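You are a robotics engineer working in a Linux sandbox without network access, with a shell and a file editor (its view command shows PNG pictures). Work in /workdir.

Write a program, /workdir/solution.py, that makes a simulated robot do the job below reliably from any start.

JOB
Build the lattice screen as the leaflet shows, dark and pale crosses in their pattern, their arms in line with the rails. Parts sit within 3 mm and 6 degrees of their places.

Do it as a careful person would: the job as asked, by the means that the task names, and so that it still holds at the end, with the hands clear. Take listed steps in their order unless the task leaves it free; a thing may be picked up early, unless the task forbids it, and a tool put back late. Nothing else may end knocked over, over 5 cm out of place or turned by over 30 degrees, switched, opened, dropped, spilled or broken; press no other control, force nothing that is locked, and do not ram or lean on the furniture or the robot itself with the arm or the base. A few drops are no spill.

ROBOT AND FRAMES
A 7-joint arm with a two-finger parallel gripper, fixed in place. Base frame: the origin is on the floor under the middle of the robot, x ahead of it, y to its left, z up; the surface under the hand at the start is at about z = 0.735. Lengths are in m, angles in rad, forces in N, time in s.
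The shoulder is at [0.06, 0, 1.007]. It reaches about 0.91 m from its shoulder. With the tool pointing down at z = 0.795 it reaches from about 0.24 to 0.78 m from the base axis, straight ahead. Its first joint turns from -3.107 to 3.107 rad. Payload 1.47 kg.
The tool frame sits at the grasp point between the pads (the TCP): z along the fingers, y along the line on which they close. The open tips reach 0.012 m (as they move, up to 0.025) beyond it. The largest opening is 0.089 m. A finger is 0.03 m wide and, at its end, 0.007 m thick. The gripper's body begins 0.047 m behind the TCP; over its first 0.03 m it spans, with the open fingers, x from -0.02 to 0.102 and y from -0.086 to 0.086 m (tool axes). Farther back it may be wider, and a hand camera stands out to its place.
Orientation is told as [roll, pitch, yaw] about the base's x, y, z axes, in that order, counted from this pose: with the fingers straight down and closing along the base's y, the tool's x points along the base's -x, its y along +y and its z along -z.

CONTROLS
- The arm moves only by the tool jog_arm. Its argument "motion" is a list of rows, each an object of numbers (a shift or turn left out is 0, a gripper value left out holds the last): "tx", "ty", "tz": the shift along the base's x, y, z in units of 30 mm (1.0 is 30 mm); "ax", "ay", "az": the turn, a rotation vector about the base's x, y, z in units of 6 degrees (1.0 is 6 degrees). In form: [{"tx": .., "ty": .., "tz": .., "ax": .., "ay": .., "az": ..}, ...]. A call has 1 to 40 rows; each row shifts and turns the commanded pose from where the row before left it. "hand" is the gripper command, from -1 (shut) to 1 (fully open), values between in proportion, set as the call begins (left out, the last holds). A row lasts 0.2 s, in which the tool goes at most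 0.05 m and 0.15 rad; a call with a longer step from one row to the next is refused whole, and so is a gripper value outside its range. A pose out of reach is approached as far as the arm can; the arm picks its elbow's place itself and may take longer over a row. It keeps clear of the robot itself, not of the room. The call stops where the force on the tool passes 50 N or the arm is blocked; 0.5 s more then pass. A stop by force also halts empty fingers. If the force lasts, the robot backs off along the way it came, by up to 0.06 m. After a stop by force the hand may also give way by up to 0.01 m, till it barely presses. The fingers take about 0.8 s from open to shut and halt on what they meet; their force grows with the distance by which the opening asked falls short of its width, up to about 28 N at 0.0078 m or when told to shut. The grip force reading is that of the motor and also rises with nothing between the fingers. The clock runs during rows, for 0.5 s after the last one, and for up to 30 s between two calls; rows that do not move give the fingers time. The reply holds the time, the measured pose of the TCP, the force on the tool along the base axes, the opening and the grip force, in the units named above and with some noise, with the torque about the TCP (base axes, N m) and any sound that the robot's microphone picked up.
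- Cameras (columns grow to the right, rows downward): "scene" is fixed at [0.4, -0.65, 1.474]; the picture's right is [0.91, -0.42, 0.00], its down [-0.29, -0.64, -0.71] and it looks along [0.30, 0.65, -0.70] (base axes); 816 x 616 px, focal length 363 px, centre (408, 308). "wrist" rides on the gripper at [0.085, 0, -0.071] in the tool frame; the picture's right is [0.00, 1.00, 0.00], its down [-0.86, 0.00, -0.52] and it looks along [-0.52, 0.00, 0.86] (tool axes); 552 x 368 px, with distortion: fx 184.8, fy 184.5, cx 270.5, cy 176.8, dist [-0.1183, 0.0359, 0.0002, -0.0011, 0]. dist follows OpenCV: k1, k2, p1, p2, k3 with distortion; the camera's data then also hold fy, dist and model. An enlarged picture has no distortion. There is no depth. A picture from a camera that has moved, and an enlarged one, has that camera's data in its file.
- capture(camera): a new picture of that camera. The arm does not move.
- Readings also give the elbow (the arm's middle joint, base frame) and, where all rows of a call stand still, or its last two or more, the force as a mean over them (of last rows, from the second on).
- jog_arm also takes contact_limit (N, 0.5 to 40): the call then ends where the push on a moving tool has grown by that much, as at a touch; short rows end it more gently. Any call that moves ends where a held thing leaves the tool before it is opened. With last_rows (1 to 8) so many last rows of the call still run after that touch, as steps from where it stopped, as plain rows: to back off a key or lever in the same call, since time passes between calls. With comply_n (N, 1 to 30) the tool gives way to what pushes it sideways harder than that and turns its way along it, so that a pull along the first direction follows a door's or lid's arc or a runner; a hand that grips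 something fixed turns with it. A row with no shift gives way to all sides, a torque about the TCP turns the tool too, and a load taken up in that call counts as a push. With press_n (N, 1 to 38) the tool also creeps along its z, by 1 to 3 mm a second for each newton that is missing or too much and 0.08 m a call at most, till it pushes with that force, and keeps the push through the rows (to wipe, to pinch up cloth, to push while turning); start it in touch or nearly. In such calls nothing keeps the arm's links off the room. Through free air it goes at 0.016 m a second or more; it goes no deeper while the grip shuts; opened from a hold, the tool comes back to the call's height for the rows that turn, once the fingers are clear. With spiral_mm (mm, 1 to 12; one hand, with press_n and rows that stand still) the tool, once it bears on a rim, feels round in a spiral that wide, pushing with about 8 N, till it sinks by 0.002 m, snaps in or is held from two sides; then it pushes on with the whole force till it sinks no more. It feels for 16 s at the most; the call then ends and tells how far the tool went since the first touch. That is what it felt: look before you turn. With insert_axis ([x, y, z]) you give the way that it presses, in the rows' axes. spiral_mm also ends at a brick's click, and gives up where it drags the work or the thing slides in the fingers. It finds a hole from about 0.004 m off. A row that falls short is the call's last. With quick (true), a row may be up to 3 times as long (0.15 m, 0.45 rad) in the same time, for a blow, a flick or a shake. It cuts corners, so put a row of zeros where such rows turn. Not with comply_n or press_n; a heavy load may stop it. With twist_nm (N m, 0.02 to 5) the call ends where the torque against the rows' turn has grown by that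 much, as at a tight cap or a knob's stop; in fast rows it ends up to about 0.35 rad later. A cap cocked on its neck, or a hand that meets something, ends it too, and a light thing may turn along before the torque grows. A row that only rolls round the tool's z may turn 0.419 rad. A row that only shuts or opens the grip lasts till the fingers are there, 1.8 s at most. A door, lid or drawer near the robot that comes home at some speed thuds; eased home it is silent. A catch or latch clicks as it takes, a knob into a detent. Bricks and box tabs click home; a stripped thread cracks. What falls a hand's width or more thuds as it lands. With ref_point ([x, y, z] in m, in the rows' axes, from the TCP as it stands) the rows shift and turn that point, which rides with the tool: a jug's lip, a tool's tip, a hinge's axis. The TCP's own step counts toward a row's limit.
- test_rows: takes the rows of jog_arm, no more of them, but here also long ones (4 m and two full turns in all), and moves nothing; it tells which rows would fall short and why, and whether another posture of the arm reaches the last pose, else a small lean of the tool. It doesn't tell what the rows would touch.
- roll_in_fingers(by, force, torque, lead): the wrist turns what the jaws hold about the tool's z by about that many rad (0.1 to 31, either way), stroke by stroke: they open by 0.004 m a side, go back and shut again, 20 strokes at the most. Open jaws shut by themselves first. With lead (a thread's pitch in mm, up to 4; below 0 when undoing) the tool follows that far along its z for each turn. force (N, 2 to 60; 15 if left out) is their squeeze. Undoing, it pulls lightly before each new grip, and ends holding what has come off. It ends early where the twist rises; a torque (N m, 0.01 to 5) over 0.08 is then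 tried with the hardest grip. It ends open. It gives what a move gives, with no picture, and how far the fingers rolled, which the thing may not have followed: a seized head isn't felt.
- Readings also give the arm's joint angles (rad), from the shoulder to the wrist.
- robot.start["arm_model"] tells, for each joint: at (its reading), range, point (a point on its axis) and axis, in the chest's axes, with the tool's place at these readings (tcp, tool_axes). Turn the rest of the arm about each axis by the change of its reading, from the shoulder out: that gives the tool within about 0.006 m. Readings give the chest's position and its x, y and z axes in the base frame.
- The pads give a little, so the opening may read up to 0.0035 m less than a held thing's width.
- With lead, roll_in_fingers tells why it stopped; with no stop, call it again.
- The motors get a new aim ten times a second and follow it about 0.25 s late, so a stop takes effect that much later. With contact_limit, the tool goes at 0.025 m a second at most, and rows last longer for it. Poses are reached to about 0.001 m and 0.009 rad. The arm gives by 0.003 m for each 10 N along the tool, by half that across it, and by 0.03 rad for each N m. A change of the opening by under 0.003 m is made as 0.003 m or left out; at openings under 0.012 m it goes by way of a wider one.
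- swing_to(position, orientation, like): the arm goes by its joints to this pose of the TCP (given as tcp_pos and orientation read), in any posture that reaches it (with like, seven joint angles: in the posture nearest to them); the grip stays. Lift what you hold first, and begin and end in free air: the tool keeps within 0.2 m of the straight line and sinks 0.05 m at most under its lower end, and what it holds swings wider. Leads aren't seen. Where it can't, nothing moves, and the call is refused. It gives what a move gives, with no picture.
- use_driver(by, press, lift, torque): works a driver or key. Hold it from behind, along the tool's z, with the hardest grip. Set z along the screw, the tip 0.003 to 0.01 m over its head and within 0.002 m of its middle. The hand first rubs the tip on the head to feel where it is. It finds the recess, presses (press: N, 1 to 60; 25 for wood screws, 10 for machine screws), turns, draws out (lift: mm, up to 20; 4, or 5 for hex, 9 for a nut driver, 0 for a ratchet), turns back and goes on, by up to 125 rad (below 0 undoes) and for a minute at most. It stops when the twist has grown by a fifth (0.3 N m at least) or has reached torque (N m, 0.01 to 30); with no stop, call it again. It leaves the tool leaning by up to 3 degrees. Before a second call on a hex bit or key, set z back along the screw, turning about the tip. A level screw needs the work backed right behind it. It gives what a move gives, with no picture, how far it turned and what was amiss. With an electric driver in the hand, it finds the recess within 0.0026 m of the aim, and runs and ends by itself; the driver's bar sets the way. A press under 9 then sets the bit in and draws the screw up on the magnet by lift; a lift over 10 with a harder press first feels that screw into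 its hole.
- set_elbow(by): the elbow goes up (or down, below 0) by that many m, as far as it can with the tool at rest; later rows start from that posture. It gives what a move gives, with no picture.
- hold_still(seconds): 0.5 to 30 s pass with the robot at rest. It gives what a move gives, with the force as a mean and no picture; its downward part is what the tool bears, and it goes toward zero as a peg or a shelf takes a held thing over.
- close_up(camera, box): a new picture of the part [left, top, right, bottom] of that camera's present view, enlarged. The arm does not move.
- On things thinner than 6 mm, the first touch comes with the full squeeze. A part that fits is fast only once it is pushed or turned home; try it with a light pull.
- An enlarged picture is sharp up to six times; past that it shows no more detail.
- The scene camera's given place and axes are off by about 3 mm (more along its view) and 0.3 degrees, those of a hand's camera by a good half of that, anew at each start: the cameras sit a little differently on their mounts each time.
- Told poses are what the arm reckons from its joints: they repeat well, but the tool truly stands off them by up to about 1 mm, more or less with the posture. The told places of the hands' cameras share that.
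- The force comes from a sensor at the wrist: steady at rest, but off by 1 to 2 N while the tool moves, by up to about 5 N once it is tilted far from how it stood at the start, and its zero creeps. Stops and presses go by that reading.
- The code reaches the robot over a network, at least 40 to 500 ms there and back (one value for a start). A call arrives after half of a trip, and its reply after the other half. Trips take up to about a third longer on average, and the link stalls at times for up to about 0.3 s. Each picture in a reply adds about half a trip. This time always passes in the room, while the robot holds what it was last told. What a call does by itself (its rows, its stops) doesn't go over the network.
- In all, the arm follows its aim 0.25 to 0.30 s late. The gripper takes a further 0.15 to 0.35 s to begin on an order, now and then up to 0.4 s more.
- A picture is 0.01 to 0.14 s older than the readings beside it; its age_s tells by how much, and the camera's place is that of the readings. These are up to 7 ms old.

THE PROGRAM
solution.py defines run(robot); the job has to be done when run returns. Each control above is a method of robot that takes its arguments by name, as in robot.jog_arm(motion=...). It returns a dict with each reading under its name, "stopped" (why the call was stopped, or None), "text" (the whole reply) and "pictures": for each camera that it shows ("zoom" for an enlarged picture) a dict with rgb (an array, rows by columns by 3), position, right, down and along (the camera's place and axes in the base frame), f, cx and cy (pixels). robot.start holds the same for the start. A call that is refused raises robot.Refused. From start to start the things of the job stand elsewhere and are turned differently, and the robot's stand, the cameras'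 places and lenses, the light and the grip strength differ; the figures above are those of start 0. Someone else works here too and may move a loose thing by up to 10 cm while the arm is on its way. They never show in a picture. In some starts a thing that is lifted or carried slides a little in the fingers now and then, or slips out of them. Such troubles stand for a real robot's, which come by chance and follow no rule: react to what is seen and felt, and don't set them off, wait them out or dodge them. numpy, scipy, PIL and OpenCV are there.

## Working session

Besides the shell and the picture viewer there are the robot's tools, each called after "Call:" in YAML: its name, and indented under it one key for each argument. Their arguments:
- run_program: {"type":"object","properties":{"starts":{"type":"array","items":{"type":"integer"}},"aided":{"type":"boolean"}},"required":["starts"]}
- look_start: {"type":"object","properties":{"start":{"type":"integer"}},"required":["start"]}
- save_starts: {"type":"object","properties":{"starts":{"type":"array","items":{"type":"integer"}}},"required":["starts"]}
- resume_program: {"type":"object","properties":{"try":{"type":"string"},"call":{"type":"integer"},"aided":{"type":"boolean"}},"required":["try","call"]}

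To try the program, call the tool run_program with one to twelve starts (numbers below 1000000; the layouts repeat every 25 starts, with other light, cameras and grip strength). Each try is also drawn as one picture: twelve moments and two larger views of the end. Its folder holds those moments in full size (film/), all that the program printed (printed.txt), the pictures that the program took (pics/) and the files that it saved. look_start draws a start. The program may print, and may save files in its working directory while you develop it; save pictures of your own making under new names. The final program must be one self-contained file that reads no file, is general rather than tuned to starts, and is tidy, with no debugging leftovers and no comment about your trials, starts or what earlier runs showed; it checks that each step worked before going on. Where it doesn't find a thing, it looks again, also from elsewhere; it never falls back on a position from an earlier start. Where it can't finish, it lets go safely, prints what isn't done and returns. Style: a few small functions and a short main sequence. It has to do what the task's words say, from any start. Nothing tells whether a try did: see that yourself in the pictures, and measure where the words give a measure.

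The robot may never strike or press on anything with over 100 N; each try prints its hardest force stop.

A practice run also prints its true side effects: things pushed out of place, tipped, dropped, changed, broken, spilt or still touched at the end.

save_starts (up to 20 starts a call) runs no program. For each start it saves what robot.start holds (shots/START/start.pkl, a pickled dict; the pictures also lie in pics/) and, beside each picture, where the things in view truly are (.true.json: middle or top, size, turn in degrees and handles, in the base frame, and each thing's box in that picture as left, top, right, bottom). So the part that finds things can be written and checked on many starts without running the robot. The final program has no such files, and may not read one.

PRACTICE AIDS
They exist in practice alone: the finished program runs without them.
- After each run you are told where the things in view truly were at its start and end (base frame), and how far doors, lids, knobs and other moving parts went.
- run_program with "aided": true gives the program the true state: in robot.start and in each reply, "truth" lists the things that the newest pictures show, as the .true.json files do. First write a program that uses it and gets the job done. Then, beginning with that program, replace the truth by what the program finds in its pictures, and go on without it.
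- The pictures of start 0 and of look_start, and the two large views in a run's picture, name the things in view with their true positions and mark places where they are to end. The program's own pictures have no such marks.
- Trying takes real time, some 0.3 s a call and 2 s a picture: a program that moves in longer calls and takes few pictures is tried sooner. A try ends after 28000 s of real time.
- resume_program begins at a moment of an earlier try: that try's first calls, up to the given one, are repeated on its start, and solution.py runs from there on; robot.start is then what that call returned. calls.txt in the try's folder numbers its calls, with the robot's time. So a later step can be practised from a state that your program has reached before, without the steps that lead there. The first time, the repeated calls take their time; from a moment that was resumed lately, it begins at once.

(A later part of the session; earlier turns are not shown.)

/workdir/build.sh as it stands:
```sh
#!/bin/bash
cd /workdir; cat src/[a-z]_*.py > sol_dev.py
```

```bash
cd /workdir; cat src/f_build.py src/z_dev.py
```

```text
# ---------------------------------------------------------------- the job

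PATTERN = ("dark pale pale dark", "pale dark dark pale", "dark pale pale dark")
# The fixed furnishings of the work mat, as they stand round the screen's foot.
FURNISHINGS = [("mat", pose((0, 0.0625, -0.025))),
               ("leaflet", pose((0, 0.14, -0.025), 60 * DEG * X) @ pose(0.15 * Y)),
               ("long rack", pose((0.255, 0.075, -0.019))),
               *(("rack", pose((x, y, -0.019))) for x in (-0.24, 0.24) for y in (-0.085, -0.15))]
SEAT = {"cross": 26 * MM, "finial": 14 * MM, "crest": 16 * MM, "rail": 61 * MM}


@dataclass(eq=False)
class Slot:
    """A place in the screen, along the rail of the slot below, and the part that is in it."""
    kind: str
    below: "Slot" = None
    along: float = 0.0
    dark: bool = False
    part: Thing = None

    def __str__(self):
        return f"{'dark ' * self.dark}{self.kind}"

    @property
    def pose(self):
        return self.below.part.pose @ pose((self.along, 0, 9 * MM + SEAT[self.kind]))

    def takes(self, thing):
        return (thing.kind, thing.dark) == (self.kind, self.dark)


def leaflet_steps(foot):
    rail, slots = Slot("foot", part=foot), []
    for tier in PATTERN:
        slots += [Slot("cross", rail, x * MM, tone == "dark") for x, tone in zip(HOLES["rail"], tier.split())]
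        rail = Slot("rail", rail)
        slots.append(rail)
    return slots + [Slot("crest", rail), Slot("finial", rail, -75 * MM), Slot("finial", rail, 75 * MM)]


def levelled(where, along):
    """The upright pose at this place whose x axis keeps its line and points the given way."""
    x = unit(where[:3, 0] * (1, 1, 0))
    x *= np.sign(x @ along)
    return frame(where[:3, 3], x, np.cross(Z, x), Z)


def turns_of(kind, where, step=180):
    """The pose turned about its own z axis in all the ways that are as good."""
    return [where @ pose(turn=angle * DEG * Z) for angle in range(0, 360, 15 if kind == "finial" else step)]


def misfit(kind, where, goal):
    """How far a part stands off its goal, in metres and radians."""
    if kind == "finial":
        angle = np.arccos(min(where[:3, 2] @ goal[:3, 2], 1))
    else:
        angle = min(np.linalg.norm(difference(one, other)[1])
                    for one in alike(kind, where) for other in turns_of(kind, goal))
    return np.linalg.norm(where[:3, 3] - goal[:3, 3]), angle


class Builder:
    def __init__(self, robot):
        self.arm = Arm(robot)
        self.linkage = self.arm.linkage
        self.foot, self.fixed, self.loose, self.slots = None, [], [], []
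        self.held, self.in_hand, self.grasp = None, None, None
        self.table, self.pale_tone = TABLE + 0.1, None

    # ---- what is where

    @property
    def placed(self):
        return [slot.part for slot in self.slots if slot.part]

    def things(self, without=None):
        return [thing for thing in self.fixed + self.loose + self.placed if thing is not without]

    def relief(self, without=None, finished=False):
        return Relief(self.things(without) + (self.finished_screen() if finished else []), self.table)

    def finished_screen(self):
        slots = leaflet_steps(self.foot)
        for slot in slots:
            slot.part = Thing(slot.kind, slot.pose)
        return [slot.part for slot in slots]

    def missing(self):
        """The open slots for which no part has been found."""
        spare, lacking = list(self.loose), []
        for slot in self.slots:
            part = slot.part or next(filter(slot.takes, spare), None)
            if not part:
                lacking.append(slot)
            elif part in spare:
                spare.remove(part)
        return lacking

    def in_range(self, point):
        """Whether a loose part could be at this point."""
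        if self.foot:
            x, y, _ = apply(inverse(self.foot.pose), point)
            if y < -0.25 or (abs(x) < 0.19 and y > 0.17):
                return False
        return 0.2 < np.linalg.norm((point - self.linkage.shoulder)[:2]) < 0.95

    # ---- getting about

    def travel(self, goal, relief=None):
        body = hand_points(round(self.arm.gap / (2 * MM)) * 2 * MM)
        if self.held:
            body = np.vstack([body, apply(self.in_hand, self.held.shape.skin)])
        detours = apply(self.foot.pose, [(x, y, 0) for x in (-0.24, 0, 0.24) for y in (-0.14, 0)]) if self.foot else []
        rows = route(self.linkage, relief or self.relief(), self.arm.aim, goal, body, detours)
        if rows is None:
            raise Mishap("there is no free way")
        for chunk in np.array_split(np.array(rows), -(-len(rows) // 40)):
            if not self.arm.follow(chunk):
                raise Mishap(f"the arm was stopped: {self.arm.reply['stopped']}")
            self.arm.raise_elbow()
        if not self.arm.reached(goal):
            self.arm.aim = self.arm.tool
        self.arm.move(goal, rest=0)

    def view_from(self, tools, relief):
        """Goes to the first of these tool poses that is in free air; tells whether there was one."""
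        tools = np.array(tools)
        free = relief.admits(self.linkage, tools)[1] & (relief.margin_at(tools, hand_points(0.09)) > 0.02)
        if free.any():
            self.travel(tools[free.argmax()], relief)
        return free.any()

    def polar(self, azimuth, radius, height, twist, lean=0):
        """A tool pose round the shoulder; without twist the camera looks toward the robot."""
        place = self.linkage.shoulder * (1, 1, 0) + (radius * np.cos(azimuth), radius * np.sin(azimuth), height)
        return pose(place, (azimuth - np.pi - twist) * Z) @ DOWN @ pose(turn=lean * Y)

    def tour(self, round_):
        """Pictures of the whole table within reach; each round takes them from other places."""
        radius, twists = ((0.53, (-90, 90)), (0.45, (-135, 135)), (0.6, (-30, 30)))[round_ % 3]
        self.arm.grip(0.089)
        relief, views = self.relief(), []
        for twist, azimuths in zip(twists, (range(100, 0, -16), range(0, 101, 16))):
            for azimuth in azimuths:
                tools = [self.polar(azimuth * DEG, radius - inward, height, twist * DEG)
                         for inward in (0, 0.06, 0.12) for height in (1.02, 1.06, 1.1)]
                if self.view_from(tools, relief):
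                    views += [self.arm.picture(box) for box in ([15, 25, 292, 210], [250, 25, 527, 210])]
        return views

    # ---- looking for things

    def find_foot(self, views):
        """Finds the screen's foot, and by looks at it from all sides how the camera sits."""
        found = search(views, [rest for rest in RESTS if rest[0] == "foot"], self.in_range)
        note("feet", [(thing.place.round(3), round(thing.support, 2)) for thing in found])
        if not found:
            raise Mishap("the screen's foot is not to be seen")
        self.set_foot(found[0].pose)
        self.table += 0.1
        relief, looks = self.relief(), []
        out = self.foot.place - self.linkage.shoulder
        for twist, lean in ((90, 0), (90, -30), (45, 25), (0, 0), (0, -20), (-45, 25), (-90, -30), (-90, 0)):
            tool = self.polar(np.arctan2(out[1], out[0]), 0, 0, twist * DEG, lean * DEG)
            camera = tool @ WRIST_CAMERA
            tools = [nudged(tool, self.foot.place - camera[:3, 3] - distance * camera[:3, 2])
                     for distance in (0.26, 0.3, 0.34, 0.38)]
            if self.view_from(tools, relief):
                looks.append(self.arm.picture_of(self.foot.points))
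        where = calibrate([(SHAPES["foot"], self.foot.pose, looks)])[0]
        self.set_foot(where)
        racks = [thing for thing in self.fixed if thing.kind.endswith("rack")]
        poses = calibrate([(SHAPES["rail"], self.foot.pose, looks + best_views(views, "rail", where))]
                          + [(rack.shape, rack.pose, best_views(views, rack.kind, rack.pose)) for rack in racks])
        self.set_foot(poses[0])
        note("foot", self.foot.pose.round(4), "mount", (np.concatenate(difference(np.eye(4), View.mount)) * 1000).round(2), fit(SHAPES["rail"], poses[0], looks)[1], [(p[:3, 3] - r.place).round(4) for p, r in zip(poses[1:], racks)])
        self.slots = leaflet_steps(self.foot)
        return looks

    def set_foot(self, where):
        self.foot = Thing("foot", levelled(where, np.cross(where[:3, 3] - self.linkage.shoulder, Z)))
        self.fixed = [self.foot] + [Thing(kind, self.foot.pose @ place) for kind, place in FURNISHINGS]
        self.table = self.foot.place[2] - 34 * MM

    def take_stock(self, views):
        """Checks the known parts against these pictures, and looks for the missing ones in them."""
        def still_there(thing):
            shown = best_views(views, thing.kind, thing.pose)
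            if shown:
                thing.pose, thing.support = fit(thing.shape, thing.pose, shown, 3, 5)
            return thing.sureness > 1

        self.loose = list(filter(still_there, self.loose))
        for slot in self.slots:
            covered = any(other.part and other.kind == "rail" and other.below is slot.below for other in self.slots)
            if slot.part and not covered and not still_there(slot.part):
                slot.part = None
        kinds = {slot.kind for slot in self.missing()}
        found = []
        for thing in search(views, [rest for rest in RESTS if rest[0] in kinds], self.in_range):
            if not any(thing.overlaps(other) for other in self.things() + found):
                found.append(thing)
        tones = {thing: thing.tone(views) for thing in found if thing.kind == "cross"}
        self.pale_tone = self.pale_tone or max(tones.values(), default=None)
        for thing in found:
            thing.dark = thing in tones and bool(tones[thing] < 0.52 * self.pale_tone)
            note("found", thing.kind, thing.dark, thing.place.round(4), round(thing.support, 2), round(slant(thing.pose) / DEG), round(tones.get(thing, 0)))
            if any(slot.takes(thing) for slot in self.missing()):
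                self.loose.append(thing)

    def survey(self):
        views = []
        for round_ in range(3):
            views += self.tour(round_)
            if not self.slots:
                views += self.find_foot(views)
            self.take_stock(views)
            note("missing", [str(slot) for slot in self.missing()])
            if not self.missing():
                break

    def refine(self, thing, views, shift, turn):
        """Corrects a thing's pose from close pictures; tells whether they show it there."""
        others = [other for other in self.loose + self.placed + [self.held] if other and other is not thing
                  and np.linalg.norm(other.place - thing.place) < other.shape.size + 0.12]
        views = [view.behind(others) for view in views]
        shape = SHAPES["rail"] if thing is self.foot else thing.shape
        where, thing.support = fit(shape, thing.pose, views, shift, turn)
        if thing.sureness < 1.4:
            rough, _ = climb(shape, thing.pose, views, 5 * MM, 8 * MM / shape.size)
            other, support = fit(shape, rough, views, shift, turn)
            if support > thing.support + 0.05:
                where, thing.support = other, support
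        note("refine", thing.kind, round(thing.support, 2), (difference(thing.pose, where)[0] / MM).round(1), (difference(thing.pose, where)[1] / DEG).round(1), show(views[-1], shape, where))
        if thing.sureness > 1:
            thing.pose = where
        return thing.sureness > 1

    def look_at_held(self, also=()):
        """Measures how the part lies in the fingers; gives the picture."""
        tool, thing = self.arm.tool, self.held
        if self.arm.gap < self.grasp.width - 5 * MM:
            raise Mishap(f"the {thing.kind} is not in the fingers")
        thing.pose = tool @ self.in_hand
        view = self.arm.picture_of(np.vstack([thing.points, *also]))
        turn = (0.7, 3, 0.7) if thing.kind in ("rail", "crest") and self.grasp.firm else 3
        trials = grid(np.arange(-12, 13, 3) * MM, np.arange(-9, 19, 3) * MM, np.arange(-30, 31, 3) * DEG)
        slides = pose(trials[:, :1] * X + trials[:, 1:2] * Z, trials[:, 2:] * Y)
        middle = pose(self.in_hand[:3, 3] * (1, 0, 1))
        poses = tool @ middle @ slides @ inverse(middle) @ self.in_hand
        slid = poses[rate(thing.shape, poses, [view], 1.5 * MM).argmax()]
        where, thing.support = fit(thing.shape, thing.pose, [view], (1.5, 1, 1.5), turn, tool)
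        other, support = fit(thing.shape, slid, [view], (5, 1, 5), turn, tool, (3, 2.5, 2, 1.5, 1, 1, 0.7, 0.7))
        note("held", thing.kind, round(thing.support, 2), (difference(self.in_hand, inverse(tool) @ where)[0] / MM).round(1), (difference(self.in_hand, inverse(tool) @ where)[1] / DEG).round(1), "slid", round(support, 2), (difference(self.in_hand, inverse(tool) @ other)[0] / MM).round(1), (difference(self.in_hand, inverse(tool) @ other)[1] / DEG).round(1))
        if support > thing.support + 0.04:
            where, thing.support = other, support
        note(show(view, thing.shape, where))
        if thing.sureness > 0.7:
            thing.pose, self.in_hand = where, inverse(tool) @ where
        return view

    # ---- handling parts

    def pick(self, thing, where, way):
        note("PICK", thing.kind, thing.dark, where[:3, 3].round(4), "firm", way.firm, "cost", round(way.cost, 2), way.width, way.opening, "slant", round(slant(where @ way.tool) / DEG))
        arm, thing.pose = self.arm, where
        arm.grip(way.opening)
        self.travel(backed(thing.pose @ way.tool, APPROACH))
        views = []
        for _ in range(2):
            views.append(arm.picture_of(thing.points))
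            before = thing.place.copy()
            if not self.refine(thing, views, 2, 4) or np.linalg.norm(thing.place - before) > 6 * MM:
                raise Mishap(f"the {thing.kind} is not where it was")
            if len(views) == 1:
                arm.move(backed(thing.pose @ way.tool, 35 * MM), rest=0)
            arm.glide(thing.pose @ way.tool, 5 * MM, contact_limit=6)
            if np.linalg.norm(difference(arm.tool, thing.pose @ way.tool)[0]) > 3 * MM:
                raise Mishap(f"the fingers met something at the {thing.kind}")
        arm.grip(0)
        self.loose = [other for other in self.loose if other is not thing]
        self.held, self.grasp, self.in_hand = thing, way, inverse(arm.tool) @ thing.pose
        self.in_hand[1, 3] = inverse(way.tool)[1, 3]
        arm.move(nudged(arm.aim, 22 * MM * Z), pace=8 * MM)
        self.look_at_held()

    def lower(self, goal):
        """Lets the held part down on its goal until it bears; gives by how much it stays too high."""
        tool = goal @ inverse(self.in_hand)
        self.arm.glide(nudged(tool, 11 * MM * Z), 3 * MM, rest=0, contact_limit=4)
        for limit in (3, 6):
            self.arm.glide(nudged(tool, -4 * MM * Z), 1.2 * MM, rest=0, contact_limit=limit)
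            high = self.arm.tool[2, 3] - tool[2, 3]
            if high < 2.5 * MM:
                break
        note("lowered, high by", round(high * 1000, 1))
        return high

    def put(self, goal, bearer=None):
        """Sets the held part on its goal, which may ride on a bearer that is looked at first."""
        arm, thing = self.arm, self.held
        ride = inverse(bearer.pose) @ goal if bearer else None
        self.travel(nudged(goal @ inverse(self.in_hand), HOVER * Z))
        for _ in range(4):
            view = self.look_at_held([apply(goal, lattice((-0.06, -0.02, -0.035), (0.06, 0.02, -0.025), 1))])
            if bearer and thing.kind != "rail" and self.refine(bearer, [view], 0.7, (0.1, 0.1, 0.3)):
                goal = bearer.pose @ ride
            arm.move(nudged(goal @ inverse(self.in_hand), HOVER * Z), pace=5 * MM, rest=0)
            if self.lower(goal) < 2.5 * MM:
                break
            arm.move(nudged(arm.tool, (goal @ inverse(self.in_hand))[2, 3] * Z + (HOVER - arm.tool[2, 3]) * Z), pace=5 * MM)
        else:
            raise Mishap(f"the {thing.kind} does not go in")
        self.let_go(goal)
        if not self.refine(thing, [arm.picture_of(thing.points)], 1, 3):
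            raise Mishap(f"the {thing.kind} did not stay where it was put")

    def let_go(self, where):
        thing, self.held = self.held, None
        thing.pose = where
        self.loose.append(thing)
        self.arm.grip(self.grasp.opening)
        self.arm.move(backed(self.arm.aim, RETREAT), pace=10 * MM)

    def parking(self, thing, relief):
        """(cost, pose) for the places where the part can wait, to be taken firmly later."""
        kind, places = thing.kind, []
        for rack in self.fixed:
            holes = {"cross": HOLES.get(rack.kind, ()), "finial": HOLES.get(rack.kind, ()),
                     "crest": [0] * (rack.kind == "long rack")}.get(kind, ())
            places += [(0, rack.place[2] + 6 * MM, where) for x in holes for where in turns_of(
                kind, rack.pose @ pose((x * MM, 0, 6 * MM + SEAT[kind])), 15 if kind == "cross" else 180)]
        mat, height = self.fixed[1].pose, -thing.shape.low[2]
        if kind in ("rail", "crest"):
            places += [(1, mat[2, 3], where) for x, y in grid(np.arange(-0.3, 0.31, 0.03), np.arange(-0.21, 0.06, 0.03))
                       for where in turns_of(kind, mat @ pose((x, y, height)), 30)]
        goals = []
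        for cost, level, where in places:
            points = apply(where, thing.shape.skin[::3])
            points[:, 2] = np.maximum(points[:, 2], level) + 7.5 * MM
            if relief.margin(points) >= 8 * MM and apply(inverse(mat), points)[:, 1].min() > -0.25:
                goals.append((cost + np.linalg.norm(where[:3, 3] - thing.place), where))
        straight = min(grasps(kind), key=lambda way: way.cost)
        tools = np.array([where for _, where in goals]).reshape(-1, 4, 4) @ straight.tool
        costs = np.minimum(*(workable(self.linkage, relief, tools @ pose(turn=turn * Z), APPROACH) for turn in (0, np.pi)))
        margins = np.minimum(*(relief.margin_at(tools @ pose(turn=turn * Z), hand_points(straight.opening)[::3]) for turn in (0, np.pi)))
        return [(goal[0] + cost + crowding(margin), goal[1]) for goal, cost, margin in zip(goals, costs, margins)
                if cost < np.inf and margin >= 4 * MM]

    def plan(self, thing, goals, firm):
        """The best pickup that also serves one of the goals, or None."""
        relief, best = self.relief(without=thing), None
        if not goals or relief.margin(thing.points + 14 * MM * Z) == 0:
            return None
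        for cost, where, way in pickups(self.linkage, relief, thing, firm)[:40]:
            if best and cost > best[0] - best[1] / 2:
                break
            goal = delivery(self.linkage, relief, goals, way.tool, way.opening)
            if goal and (not best or cost + goal[0] < best[0]):
                best = (cost + goal[0], goal[0], where, way)
        return best and best[2:]

    def deliver(self, goals):
        """The best goal for the part as it really lies in the fingers."""
        goal = delivery(self.linkage, self.relief(), goals, inverse(self.in_hand), self.grasp.opening)
        if not goal:
            raise Mishap(f"the {self.held.kind} lies badly in the fingers")
        return goal[1]

    def park(self, thing):
        """Moves the part to where it stands upright and is easy to take; tells whether it can."""
        goals = self.parking(thing, self.relief(without=thing, finished=True))
        pickup = self.plan(thing, goals, firm=False)
        note("PARK", thing.kind, thing.place.round(3), len(goals), bool(pickup))
        if pickup:
            self.pick(thing, *pickup)
            self.put(self.deliver(goals))
        return bool(pickup)

    def install(self, slot, thing):
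        """Puts the part in its slot; tells whether it can be taken firmly enough for that."""
        goals = [(0, where) for where in turns_of(slot.kind, slot.pose)]
        pickup = self.plan(thing, goals, firm=True)
        if pickup:
            self.pick(thing, *pickup)
            self.put(self.deliver(goals), slot.below.part)
            shift, angle = misfit(slot.kind, thing.pose, slot.pose)
            note("MISFIT", str(slot), round(shift * 1000, 1), round(angle / DEG, 1), thing.place.round(4))
            if shift < 2 * MM and angle < 4 * DEG:
                self.loose.remove(thing)
                slot.part = thing
                if slot.kind == "rail":
                    thing.pose = levelled(thing.pose, self.foot.pose[:3, 0])
        return bool(pickup)

    def distance_from_screen(self, thing):
        x, y, _ = apply(inverse(self.foot.pose), thing.place)
        return np.hypot(max(abs(x) - 0.1, 0), y)

    def clear_site(self):
        """Parks the parts that the rising screen would shut in."""
        for thing in sorted(self.loose, key=self.distance_from_screen):
            relief = Relief(self.fixed + self.finished_screen(), self.table)
            behind = apply(inverse(self.foot.pose), thing.place)[1] > -0.03
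            if self.distance_from_screen(thing) < 0.15 and (behind or thing.kind != "cross"):
                ways = pickups(self.linkage, relief, thing, firm=True)
                if not ways or leeway(relief, ways[0][1] @ ways[0][2].tool, ways[0][2].opening) < 8 * MM or (
                        behind and self.distance_from_screen(thing) < 0.13):
                    self.park(thing)

    def fill(self, slot):
        """Does the next thing that is needed to get a part into this slot."""
        parts = sorted(filter(slot.takes, self.loose), key=self.distance_from_screen)
        if not parts:
            raise Mishap(f"no {slot} is to be seen")
        around = sorted(self.loose, key=lambda other: np.linalg.norm(other.place - parts[0].place))
        if not (any(self.install(slot, thing) for thing in parts) or any(map(self.park, parts + around[1:4]))):
            raise Mishap(f"no {slot} can be taken")

    def recover(self):
        """Gets the hand empty and clear of everything."""
        arm = self.arm
        if self.held and arm.gap > 5 * MM:
            self.put(self.deliver(self.parking(self.held, self.relief(finished=True))))
        self.held = None
        arm.glide(nudged(backed(arm.tool, 30 * MM), 30 * MM * Z))

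    def open_slots(self):
        return [slot for slot in self.slots if not slot.part]


def run(robot):
    builder = Builder(robot)
    for attempt in range(3):
        try:
            if attempt:
                builder.recover()
            builder.survey()
            builder.clear_site()
            for _ in range(60):
                if not builder.open_slots():
                    break
                builder.fill(builder.open_slots()[0])
            break
        except Mishap as mishap:
            print("Looking again:", mishap)
            note("MISHAP", mishap)
    print("Not done:", [str(slot) for slot in builder.open_slots()])


_LOG = None
_N = [0]
def note(*a):
    global _LOG
    import time
    if _LOG is None: _LOG = open('log.txt', 'w')
    with np.printoptions(suppress=True, linewidth=250):
        print(f"{time.process_time():.0f}", *(str(x).replace('\n', ' ').replace('np.float64','').replace('array','') for x in a), file=_LOG, flush=True)
def show(view, shape, where):
    _N[0] += 1
    im = np.clip(255 * (np.maximum(view.rgb, 0) / 255) ** 0.65, 0, 255).astype(np.uint8)
    e = shape.outline((inverse(where) @ view.camera)[:3, 3]); P = apply(where, e[:, :3])
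    for p, ok in zip(view.project(P), view.sees(P)):
        if abs(p).max() < 5000: cv2.circle(im, tuple(np.round(p * 16).astype(int)), 9, (0, 255, 0) if ok else (255, 0, 0), -1, cv2.LINE_AA, 4)
    cv2.imwrite(f'fit{_N[0]:03d}.jpg', im[..., ::-1])
    return f'fit{_N[0]:03d}'
```

```bash
cd /workdir; ./build.sh; cp sol_dev.py solution.py
```

```text
(no output)
```

Call:
run_program:
  starts: [0]

```text
start 0: the program ran to its end; ended at 1760 s after 1340 calls; force stops 0; side effects: none; picture: runs/009_start0/film.png
truly, at the start (base frame, m): dark turned cross middle [0.152, 0.474, 0.762], turned -49.0 degrees; pale turned cross middle [0.564, 0.031, 0.778], turned 135.0 degrees; pale turned cross middle [0.405, 0.234, 0.778], turned 94.0 degrees; dark turned cross middle [0.228, 0.461, 0.782], turned -150.0 degrees; lattice rail middle [0.213, 0.595, 0.753], turned -45.0 degrees; pale turned cross middle [0.759, 0.233, 0.778], turned 138.0 degrees; dark turned cross middle [0.032, 0.501, 0.778], turned -109.0 degrees; dark turned cross middle [0.346, 0.337, 0.778], turned -140.0 degrees; pale turned cross middle [0.334, 0.211, 0.778], turned -107.0 degrees; lattice rail middle [0.263, 0.645, 0.753], turned -45.0 degrees; dark turned cross middle [0.205, 0.361, 0.778], turned 31.0 degrees; pale turned cross middle [0.404, 0.127, 0.778], turned -138.0 degrees; pale turned cross middle [0.301, 0.272, 0.778], turned -177.0 degrees; dark turned cross middle [0.073, 0.627, 0.778], turned 102.0 degrees; lattice rail middle [0.631, 0.142, 0.753], turned -88.0 degrees; arched crest middle [0.484, 0.453, 0.768], turned -20.0 degrees
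truly, at the end (base frame, m): dark turned cross middle [0.152, 0.474, 0.762], turned -49.0 degrees; pale turned cross middle [0.418, 0.392, 0.944], turned 135.0 degrees; pale turned cross middle [0.383, 0.426, 0.804], turned 135.0 degrees; dark turned cross middle [0.454, 0.355, 0.804], turned 136.0 degrees; lattice rail middle [0.401, 0.409, 0.839], turned -45.0 degrees; pale turned cross middle [0.383, 0.427, 0.944], turned 135.0 degrees; dark turned cross middle [0.347, 0.462, 0.944], turned 135.0 degrees; dark turned cross middle [0.348, 0.462, 0.804], turned 135.0 degrees; pale turned cross middle [0.348, 0.462, 0.874], turned 135.0 degrees; lattice rail middle [0.401, 0.409, 0.909], turned 135.0 degrees; dark turned cross middle [0.383, 0.426, 0.874], turned -45.0 degrees; pale turned cross middle [0.454, 0.356, 0.874], turned -45.0 degrees; pale turned cross middle [0.418, 0.391, 0.804], turned 135.0 degrees; dark turned cross middle [0.418, 0.391, 0.874], turned 135.0 degrees; lattice rail middle [0.631, 0.142, 0.753], turned -88.0 degrees; arched crest middle [0.509, 0.26, 0.768], turned -15.0 degrees
Not done: ['dark cross', 'rail', 'crest', 'finial', 'finial']
```

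```bash
cd /workdir/runs/009_start0; cat printed.txt; grep -v '^[0-9]*     ' log.txt | cut -c1-220 | head -230
```

```text
Not done: ['dark cross', 'rail', 'crest', 'finial', 'finial']
14 feet [(([0.401, 0.409, 0.767]), (0.43)), (([0.401, 0.409, 0.767]), (0.43))]
16 foot [[ 0.7073  0.707   0.      0.4005]  [-0.707   0.7073  0.      0.4081]  [-0.     -0.      1.      0.7685]  [ 0.      0.      0.      1.    ]] mount [-1.33  0.35 -0.78 -0.85 -0.6  -1.38] 0.8458173253149274 [([ 0.00
53 found finial False [0.5356 0.3778 0.7656] 0.77 0 0
53 found cross True [0.3454 0.3375 0.7776] 0.53 0 44
53 found finial False [0.5118 0.0159 0.7653] 0.66 0 0
53 found cross True [0.0727 0.6271 0.778 ] 0.49 0 37
53 found cross False [0.4035 0.1269 0.7778] 0.48 0 166
53 found cross False [0.3341 0.2116 0.7777] 0.48 0 157
53 found cross True [0.2048 0.3608 0.7777] 0.47 0 41
53 found cross False [0.4049 0.2342 0.7777] 0.47 0 175
53 found cross False [0.3008 0.2717 0.7776] 0.46 0 150
53 found cross True [0.0325 0.5007 0.7779] 0.45 0 43
53 found cross True [0.228  0.4613 0.7817] 0.45 0 47
53 found cross False [0.7585 0.233  0.7779] 0.44 0 138
53 found cross False [0.5642 0.0315 0.7776] 0.4 0 153
53 found crest False [0.4834 0.4528 0.7677] 0.76 0 0
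53 found rail False [0.2136 0.596  0.7525] 0.85 3 0
53 found rail False [0.2628 0.6452 0.7526] 0.85 1 0
53 found rail False [0.6321 0.1425 0.7521] 0.79 5 0
53 found cross True [0.1517 0.4747 0.7619] 0.33 87 58
53 missing []
54 PARK finial [0.536 0.378 0.766] 258 True
54 PICK finial False [0.5356 0.3778 0.7656] firm True cost -0.07 0.02 0.032 slant 0
54 refine finial 0.84 [1.  0.8 2.2] [-0.4  0.8  0. ] fit001
54 refine finial 0.77 [-0.8 -0.6 -2.1] [ 0.3 -0.8 -1.2] fit002
54 held finial 0.75 [ 0.4 -0.5 -1. ] [ 1.  -1.   0.6] slid 0.75 [ 0.7 -0.5 -1.3] [ 1.  -1.3  0.5]
54 fit003
55 elbow off [ 0.02625501 -0.04738332  0.00852006] [[ 0.50219279  0.71674062 -0.00410915  1.4968688  -0.02502144  0.9272762   0.75698462]]
55 elbow now [ 0.01835501 -0.03318332  0.00332006]
55 held finial 0.68 [-0.1  0.4 -0.2] [-0.2 -0.5  0. ] slid 0.68 [ 1.2  0.4 -1.7] [-0.3 -2.3  0.1]
55 fit004
55 lowered, high by 1.5
55 refine finial 0.85 [-0.3 -0.4 -0. ] [ 0.1 -0.1  0.1] fit005
56 PARK crest [0.483 0.453 0.768] 71 True
56 PICK crest False [0.4834 0.4528 0.7677] firm True cost -0.37 0.014 0.026000000000000002 slant 0
56 refine crest 0.92 [ 0.1 -0.   0. ] [ 0.1  0.3 -0.1] fit006
57 refine crest 0.88 [-0.   0.   0.1] [-0.1 -0.1  0.1] fit007
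57 held crest 0.68 [-0.1 -0.4  0.4] [-0.  -0.1 -0.1] slid 0.55 [ 2.7 -0.5 -1.3] [ 0.  -8.2 -0.1]
57 fit008
57 held crest 0.67 [0.2 0.2 0.1] [0.  0.1 0. ] slid 0.45 [-3.6  0.1  6.1] [-0.  12.8  0.1]
57 fit009
57 lowered, high by 0.1
57 refine crest 0.92 [ 0.1 -0.1  0.2] [-0.3  0.   0.2] fit010
58 PICK cross True [0.3454 0.3375 0.7776] firm True cost -0.03 0.020300000000000002 0.034 slant 0
59 refine cross 0.77 [ 0.  -0.1 -0.3] [ 0.2 -0.2  0.2] fit011
59 refine cross 0.73 [ 0.1 -0.1  0.1] [-0.   0.1  0.1] fit012
59 held cross 0.77 [ 0.1 -0.2  0. ] [-1.8 -0.1  0.2] slid 0.77 [ 0.1 -0.2  0. ] [-1.8 -0.1  0.2]
59 fit013
59 held cross 0.65 [0.  0.2 0.1] [-0.1  0.  -0. ] slid 0.35 [2.4 0.1 0.9] [ 0.   8.2 -0.1]
59 fit014
59 refine foot 0.92 [ 0.2  0.1 -0.1] [-0. -0.  0.] fit015
59 lowered, high by 7.0
60 held cross 0.64 [ 0.2 -0.2 -0.2] [0.2 0.4 0. ] slid 0.65 [ 0.3 -0.2 -0.3] [0.2 0.3 0. ]
60 fit016
60 refine foot 0.96 [ 0.1  0.  -0.1] [-0. -0.  0.] fit017
60 lowered, high by 0.2
60 refine cross 0.79 [-0.4  0.3  0.4] [-0.1 -0.1 -0. ] fit018
60 MISFIT dark cross 0.6 0.2 [0.3474 0.4616 0.8037]
60 PICK cross False [0.4049 0.2342 0.7777] firm True cost -0.03 0.020300000000000002 0.034 slant 0
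60 refine cross 0.69 [0.3 0.2 0.1] [-0.1  0.3  0.2] fit019
60 refine cross 0.63 [-0.3 -0.  -0. ] [ 0.3 -0.  -0.5] fit020
60 held cross 0.72 [-0.2 -0.1  0.1] [ 1.3 -0.  -0.3] slid 0.71 [-0.2 -0.1  0.1] [ 1.3  0.1 -0.3]
60 fit021
61 held cross 0.62 [0.3 0.1 0.1] [-0.2  0.2 -0.1] slid 0.62 [0.4 0.2 0. ] [-0.2  0.2 -0.1]
61 fit022
61 refine foot 0.67 [-0.2  0.  -0.1] [-0. -0.  0.] fit023
61 lowered, high by 6.7
61 held cross 0.59 [-0.3 -0.3 -0. ] [-0.  -0.  -0.1] slid 0.59 [-0.4 -0.3  0. ] [-0.  -0.  -0.1]
61 fit024
61 refine foot 0.74 [-0.  -0.2  0.1] [-0. -0.  0.] fit025
61 lowered, high by 6.5
61 held cross 0.58 [0.1 0.2 0.4] [0.1 0.1 0.2] slid 0.3 [ 4.4  0.2 -5. ] [ 0.3  1.1 -0.6]
61 fit026
61 refine foot 0.7 [0. 0. 0.] [-0. -0. -0.] fit027
61 lowered, high by -0.3
61 refine cross 0.66 [0.3 0.2 0.2] [0.  0.  0.1] fit028
61 MISFIT cross 0.4 0.1 [0.3834 0.4259 0.8036]
61 PICK cross False [0.3008 0.2717 0.7776] firm True cost -0.03 0.020300000000000002 0.034 slant 0
62 refine cross 0.68 [ 0.3  0.  -0.1] [-0.1 -0.2  0.4] fit029
62 refine cross 0.71 [0.3 0.  0.7] [ 0.   0.1 -0. ] fit030
62 held cross 0.75 [-0.2 -0.1  0.2] [1.1 0.4 0.1] slid 0.75 [-0.2 -0.1  0.2] [1.1 0.4 0.1]
62 fit031
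62 held cross 0.65 [-0.1 -0.   0.2] [-0.1  0.4  0.1] slid 0.65 [-0.1 -0.   0.2] [-0.1  0.5  0.1]
62 fit032
62 refine foot 0.95 [-0.1  0.1  0. ] [-0. -0. -0.] fit033
62 lowered, high by 0.1
62 refine cross 0.75 [-0.2  0.2  0.4] [-0.  -0.1  0.3] fit034
62 MISFIT cross 0.5 0.3 [0.4181 0.3908 0.8038]
63 PICK cross True [0.228  0.4613 0.7817] firm True cost -0.03 0.020300000000000002 0.034 slant 0
63 refine cross 0.73 [-0.1 -0.4 -0.8] [ 0.1 -0.1  0.1] fit035
63 refine cross 0.71 [0.1 0.2 0.5] [-0.1  0.2 -0.2] fit036
63 held cross 0.74 [-0.  -0.1  0.2] [ 0.1  0.2 -0. ] slid 0.73 [ 0.1 -0.1  0.3] [0.1 0.7 0. ]
63 fit037
64 held cross 0.61 [-0.2  0.  -0.1] [-0.1 -0.2 -0. ] slid 0.52 [ 0.1 -0.  -1.4] [-0.1 -2.8  0.1]
64 fit038
64 refine foot 0.82 [ 0.   0.  -0.1] [0.  0.  0.1] fit039
64 lowered, high by -0.0
64 refine cross 0.79 [-0.2 -0.4  0.2] [-0.1 -0.1  0.3] fit040
64 MISFIT dark cross 0.5 0.4 [0.4536 0.3549 0.8035]
64 PICK rail False [0.2136 0.596  0.7525] firm True cost 0.23 0.026000000000000002 0.038 slant 3
64 elbow off [-0.0635896   0.01431325  0.01069125] [[ 1.33557842  0.59270551 -0.00483842  1.64927126 -0.03258001  0.84975416 -1.00281419]]
64 elbow now [-0.0406896   0.00951325  0.00459125]
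64 refine rail 0.95 [-0.3 -0.2  0.2] [-0.6  0.9  0. ] fit041
64 refine rail 0.93 [-0.1 -0.2 -0.2] [-1.   0.9  0. ] fit042
65 held rail 0.94 [-0.   0.1  0.4] [ 0.  -0.   0.1] slid 0.94 [-0.   0.1  0.4] [ 0.1 -0.1  0.1]
65 fit043
65 held rail 0.87 [-0.  -0.3 -0. ] [ 0. -0. -0.] slid 0.87 [-0.  -0.3 -0. ] [ 0.  -0.1 -0. ]
65 fit044
65 lowered, high by 0.3
65 refine rail 0.92 [-0.4  0.1  0.1] [ 0.2 -0.2 -0.2] fit045
65 MISFIT rail 0.4 0.4 [0.4003 0.4083 0.8384]
65 PICK cross False [0.3341 0.2116 0.7777] firm True cost -0.03 0.020300000000000002 0.034 slant 0
65 refine cross 0.7 [ 0.   0.1 -0. ] [ 0. -0.  0.] fit046
65 refine cross 0.71 [ 0.  -0.1 -0.5] [ 0.4 -0.1 -0. ] fit047
66 held cross 0.74 [-0.3 -0.1 -0.5] [-1.1 -0.2 -0. ] slid 0.73 [-0.3 -0.1 -0.5] [-1.1 -0.2 -0. ]
66 fit048
66 held cross 0.62 [-0.3 -0.   0.1] [ 0.  -0.1  0.2] slid 0.34 [ 3.2 -0.1 -3.7] [0.3 2.  0.4]
66 fit049
66 refine rail 0.92 [ 0.1  0.3 -0. ] [-0.  0. -0.] fit050
66 lowered, high by 0.2
66 refine cross 0.74 [ 0.4 -0.1  0.4] [-0.1 -0.1  0.1] fit051
66 MISFIT cross 0.6 0.1 [0.348  0.4617 0.8738]
66 PICK cross True [0.2048 0.3608 0.7777] firm True cost -0.03 0.020300000000000002 0.034 slant 0
67 refine cross 0.75 [-0.3 -0.1 -0.7] [0.1 0.  0.2] fit052
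67 refine cross 0.74 [0.2 0.2 0.7] [-0.2  0.3 -0.1] fit053
67 held cross 0.74 [ 0.1 -0.3  0.2] [-0.4  0.2 -0.1] slid 0.74 [ 0.1 -0.3  0.1] [-0.4  0.2 -0.1]
67 fit054
67 held cross 0.63 [-0.1  0.2 -0.2] [0.1 0.  0.1] slid 0.32 [ 5.2  0.1 -4.5] [0.3 6.  0. ]
67 fit055
67 refine rail 0.93 [ 0.2 -0.  -0. ] [0. 0. 0.] fit056
67 lowered, high by -0.1
67 refine cross 0.79 [ 0.2  0.3 -0. ] [-0.1 -0.1  0.3] fit057
67 MISFIT dark cross 0.3 0.4 [0.3832 0.4266 0.8734]
68 PICK cross True [0.0727 0.6271 0.778 ] firm True cost -0.03 0.020300000000000002 0.034 slant 0
68 elbow off [-0.10697134 -0.00271524  0.03721632] [[ 1.55207904  0.6557424  -0.00048411  1.45958753 -0.00340577  1.03078869 -0.23197599]]
68 elbow now [-0.03497134  0.00028476  0.00421632]
68 refine cross 0.79 [-0.2 -0.2 -1.1] [0.7 0.1 0. ] fit058
68 refine cross 0.77 [-0.   0.3  0.6] [-0.2 -0.1  0. ] fit059
68 held cross 0.78 [-0.4 -0.1 -0.1] [0.4 0.1 0. ] slid 0.78 [-0.4 -0.1 -0.1] [0.4 0.  0. ]
68 fit060
69 held cross 0.62 [ 0.1 -0.   0.2] [ 0.1  0.1 -0.1] slid 0.62 [ 0.2 -0.  -0. ] [ 0.1 -0.3 -0.1]
69 fit061
69 refine rail 0.51 [-0.2 -0.2 -0. ] [ 0. -0.  0.] fit062
69 lowered, high by -0.1
69 refine cross 0.74 [ 0.1  0.1 -0.2] [ 0.3  0.2 -0.3] fit063
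69 MISFIT dark cross 0.2 0.5 [0.4183 0.391  0.8732]
69 PICK cross False [0.4035 0.1269 0.7778] firm True cost -0.03 0.020300000000000002 0.034 slant 0
69 refine cross 0.68 [0.3 0.  0.1] [ 0.  -0.1 -0.1] fit064
69 refine cross 0.7 [-0.1 -0.1 -0.5] [ 0.2 -0.2  0. ] fit065
70 held cross 0.7 [ 0.  -0.4 -0.4] [-0.  -0.1 -0.1] slid 0.7 [ 0.1 -0.4 -0.4] [-0.  -0.3 -0.1]
70 fit066
70 held cross 0.6 [0.2 0.  0.2] [-0.   0.4  0.2] slid 0.6 [ 0.2  0.  -0. ] [-0.1 -0.1  0.1]
70 fit067
70 refine rail 0.5 [-0.1 -0.1  0. ] [ 0. -0.  0.] fit068
70 lowered, high by 0.0
70 refine cross 0.68 [0.3 0.4 0.2] [0.2 0.  0.2] fit069
70 MISFIT cross 0.5 0.3 [0.4537 0.3558 0.8736]
70 PICK rail False [0.2628 0.6452 0.7526] firm True cost 0.23 0.026000000000000002 0.038 slant 1
71 refine rail 0.95 [-0. -0. -0.] [0.1 0.2 0. ] fit070
71 refine rail 0.94 [-0.  -0.1 -0.1] [-0.4  0.3  0. ] fit071
71 held rail 0.94 [ 0.   0.  -0.1] [ 0.  -0.1 -0.2] slid 0.94 [ 0.   0.  -0.1] [ 0.  -0.1 -0.2]
71 fit072
71 held rail 0.77 [-0.1 -0.1 -0.2] [ 0.  -0.1 -0.1] slid 0.77 [-0.1 -0.  -0.1] [ 0.  -0.1 -0.1]
71 fit073
71 lowered, high by 0.3
71 refine rail 0.93 [-0.1  0.6 -0.1] [-0.2  0.3  0.5] fit074
71 MISFIT rail 0.6 0.6 [0.4005 0.4092 0.9083]
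72 PICK cross True [0.0325 0.5007 0.7779] firm True cost -0.03 0.020300000000000002 0.034 slant 0
72 refine cross 0.78 [-0.3 -0.3 -0.4] [ 0.2 -0.1 -0.1] fit075
72 refine cross 0.76 [-0.   0.1 -0. ] [ 0.1 -0.  -0.1] fit076
72 held cross 0.76 [ 0.2  0.  -0. ] [-2.2  0.1  0.1] slid 0.77 [ 0.2  0.  -0.1] [-2.2 -0.1  0.1]
72 fit077
73 held cross 0.66 [-0.1 -0.3  0. ] [ 0.1 -0.3 -0. ] slid 0.66 [-0.1 -0.3 -0.1] [ 0.1 -0.6 -0. ]
73 fit078
73 refine rail 0.96 [ 0.2  0.  -0. ] [-0.  0. -0.] fit079
73 lowered, high by 0.2
73 refine cross 0.78 [-0.7 -0.2  0. ] [-0.1 -0.  -0.1] fit080
73 MISFIT dark cross 0.7 0.2 [0.3467 0.4618 0.9434]
73 PICK cross False [0.7585 0.233  0.7779] firm True cost 0.47 0.020300000000000002 0.034 slant 15
73 refine cross 0.74 [ 0.  -0.4 -0.5] [-0.1  0.2  1. ] fit081
73 refine cross 0.76 [-0.   0.1  0.1] [0. 0. 0.] fit082
73 held cross 0.78 [-0.1 -0.2 -0. ] [ 0.5  0.  -0.3] slid 0.78 [-0.1 -0.2 -0. ] [ 0.5  0.1 -0.2]
73 fit083
74 held cross 0.57 [0.2 0.2 0.1] [-0.1  0.3  0. ] slid 0.57 [0.2 0.2 0.2] [-0.1  0.6  0. ]
74 fit084
74 refine rail 0.41 [-0.2 -0.2  0. ] [ 0.  -0.   0.1] fit085
74 lowered, high by -0.2
74 refine cross 0.67 [ 0.2 -0.2  0.5] [ 0.1 -0.  -0.1] fit086
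74 MISFIT cross 0.6 0.2 [0.3832 0.4266 0.9439]
74 PICK cross False [0.5642 0.0315 0.7776] firm True cost -0.03 0.020300000000000002 0.034 slant 0
75 refine cross 0.7 [ 0.2 -0.1  0.1] [-0.  -0.1  0. ] fit087
75 refine cross 0.73 [-0.  -0.  -0.2] [-0.2 -0.1 -0. ] fit088
75 held cross 0.74 [ 0.  -0.3 -0.2] [-0.2  0.   0.1] slid 0.74 [ 0.  -0.3 -0.2] [-0.3 -0.1  0.1]
75 fit089
75 held cross 0.66 [0.2 0.1 0.3] [0.  0.6 0.1] slid 0.65 [0.3 0.1 0.2] [0.  0.6 0.1]
75 fit090
75 refine rail 0.91 [ 0.2 -0.1 -0. ] [0. 0. 0.] fit091
75 lowered, high by 0.1
75 refine cross 0.71 [-0.2  0.6  0.3] [ 0.   0.  -0.3] fit092
75 MISFIT cross 0.7 0.3 [0.4184 0.3921 0.9436]
76 PARK cross [0.152 0.475 0.762] 328 False
77 PARK crest [0.53  0.283 0.768] 397 True
77 PICK crest False [0.5297 0.2826 0.7677] firm True cost -0.37 0.014 0.026000000000000002 slant 0
77 refine crest 0.94 [-0.   0.   0.2] [ 0.1  0.  -0. ] fit093
77 refine crest 0.89 [-0.  -0.2 -0.3] [ 0.1  0.1 -0.1] fit094
77 held crest 0.69 [ 0.2 -0.   0.4] [ 0.1  0.  -0.2] slid 0.68 [ 0.2 -0.   0.4] [ 0.1  0.1 -0.2]
77 fit095
78 held crest 0.71 [-0.2 -0.1 -0.4] [ 0.  -0.  -0.1] slid 0.39 [ 2.5 -0.1 -1.8] [ -0.1 -14.5   0.1]
78 fit096
78 lowered, high by -0.3
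78 refine crest 0.92 [-0.5 -0.4  0.1] [-0.3  0.   0.5] fit097
78 PARK cross [0.152 0.475 0.762] 328 False
79 PARK crest [0.529 0.282 0.768] 397 True
79 PICK crest False [0.5291 0.2822 0.7676] firm True cost -0.37 0.014 0.026000000000000002 slant 0
79 refine crest 0.94 [-0.3  0.1 -0.1] [-0.   0.1  0. ] fit098
79 refine crest 0.83 [ 0.  -0.1  0. ] [ 0.2 -0.  -0.1] fit099
79 held crest 0.68 [-0. -0.  0.] [-0.1  0.1  0.1] slid 0.32 [-1.3  0.1 13. ] [-0.  18.7  0.1]
79 fit100
80 held crest 0.68 [-0.2 -0.2 -0.2] [-0.  -0.2 -0. ] slid 0.33 [ 1.9 -0.  -0. ] [ -0.1 -15.    0.3]
80 fit101
80 lowered, high by 0.4
80 refine crest 0.94 [ 0.2 -0.2  0.1] [0.2 0.4 0.1] fit102
80 PARK cross [0.152 0.475 0.762] 328 False
81 PARK crest [0.509 0.261 0.768] 397 True
81 PICK crest False [0.5086 0.2613 0.7677] firm True cost -0.37 0.014 0.026000000000000002 slant 0
81 refine crest 0.95 [ 0.3 -0.3  0.4] [-0.1  0.   0. ] fit103
81 refine crest 0.91 [-0.1  0.1 -0.4] [ 0.  -0.2  0. ] fit104
82 held crest 0.69 [-0.1 -0.2 -0.4] [-0. -0.  0.] slid 0.33 [-1.6 -0.3 13.9] [-0.1 18.8  0. ]
82 fit105
82 held crest 0.69 [-0.2  0.2  0.4] [ 0.  0. -0.] slid 0.42 [ 2.6  0.2 -1.7] [  0.1 -13.1  -0.1]
```

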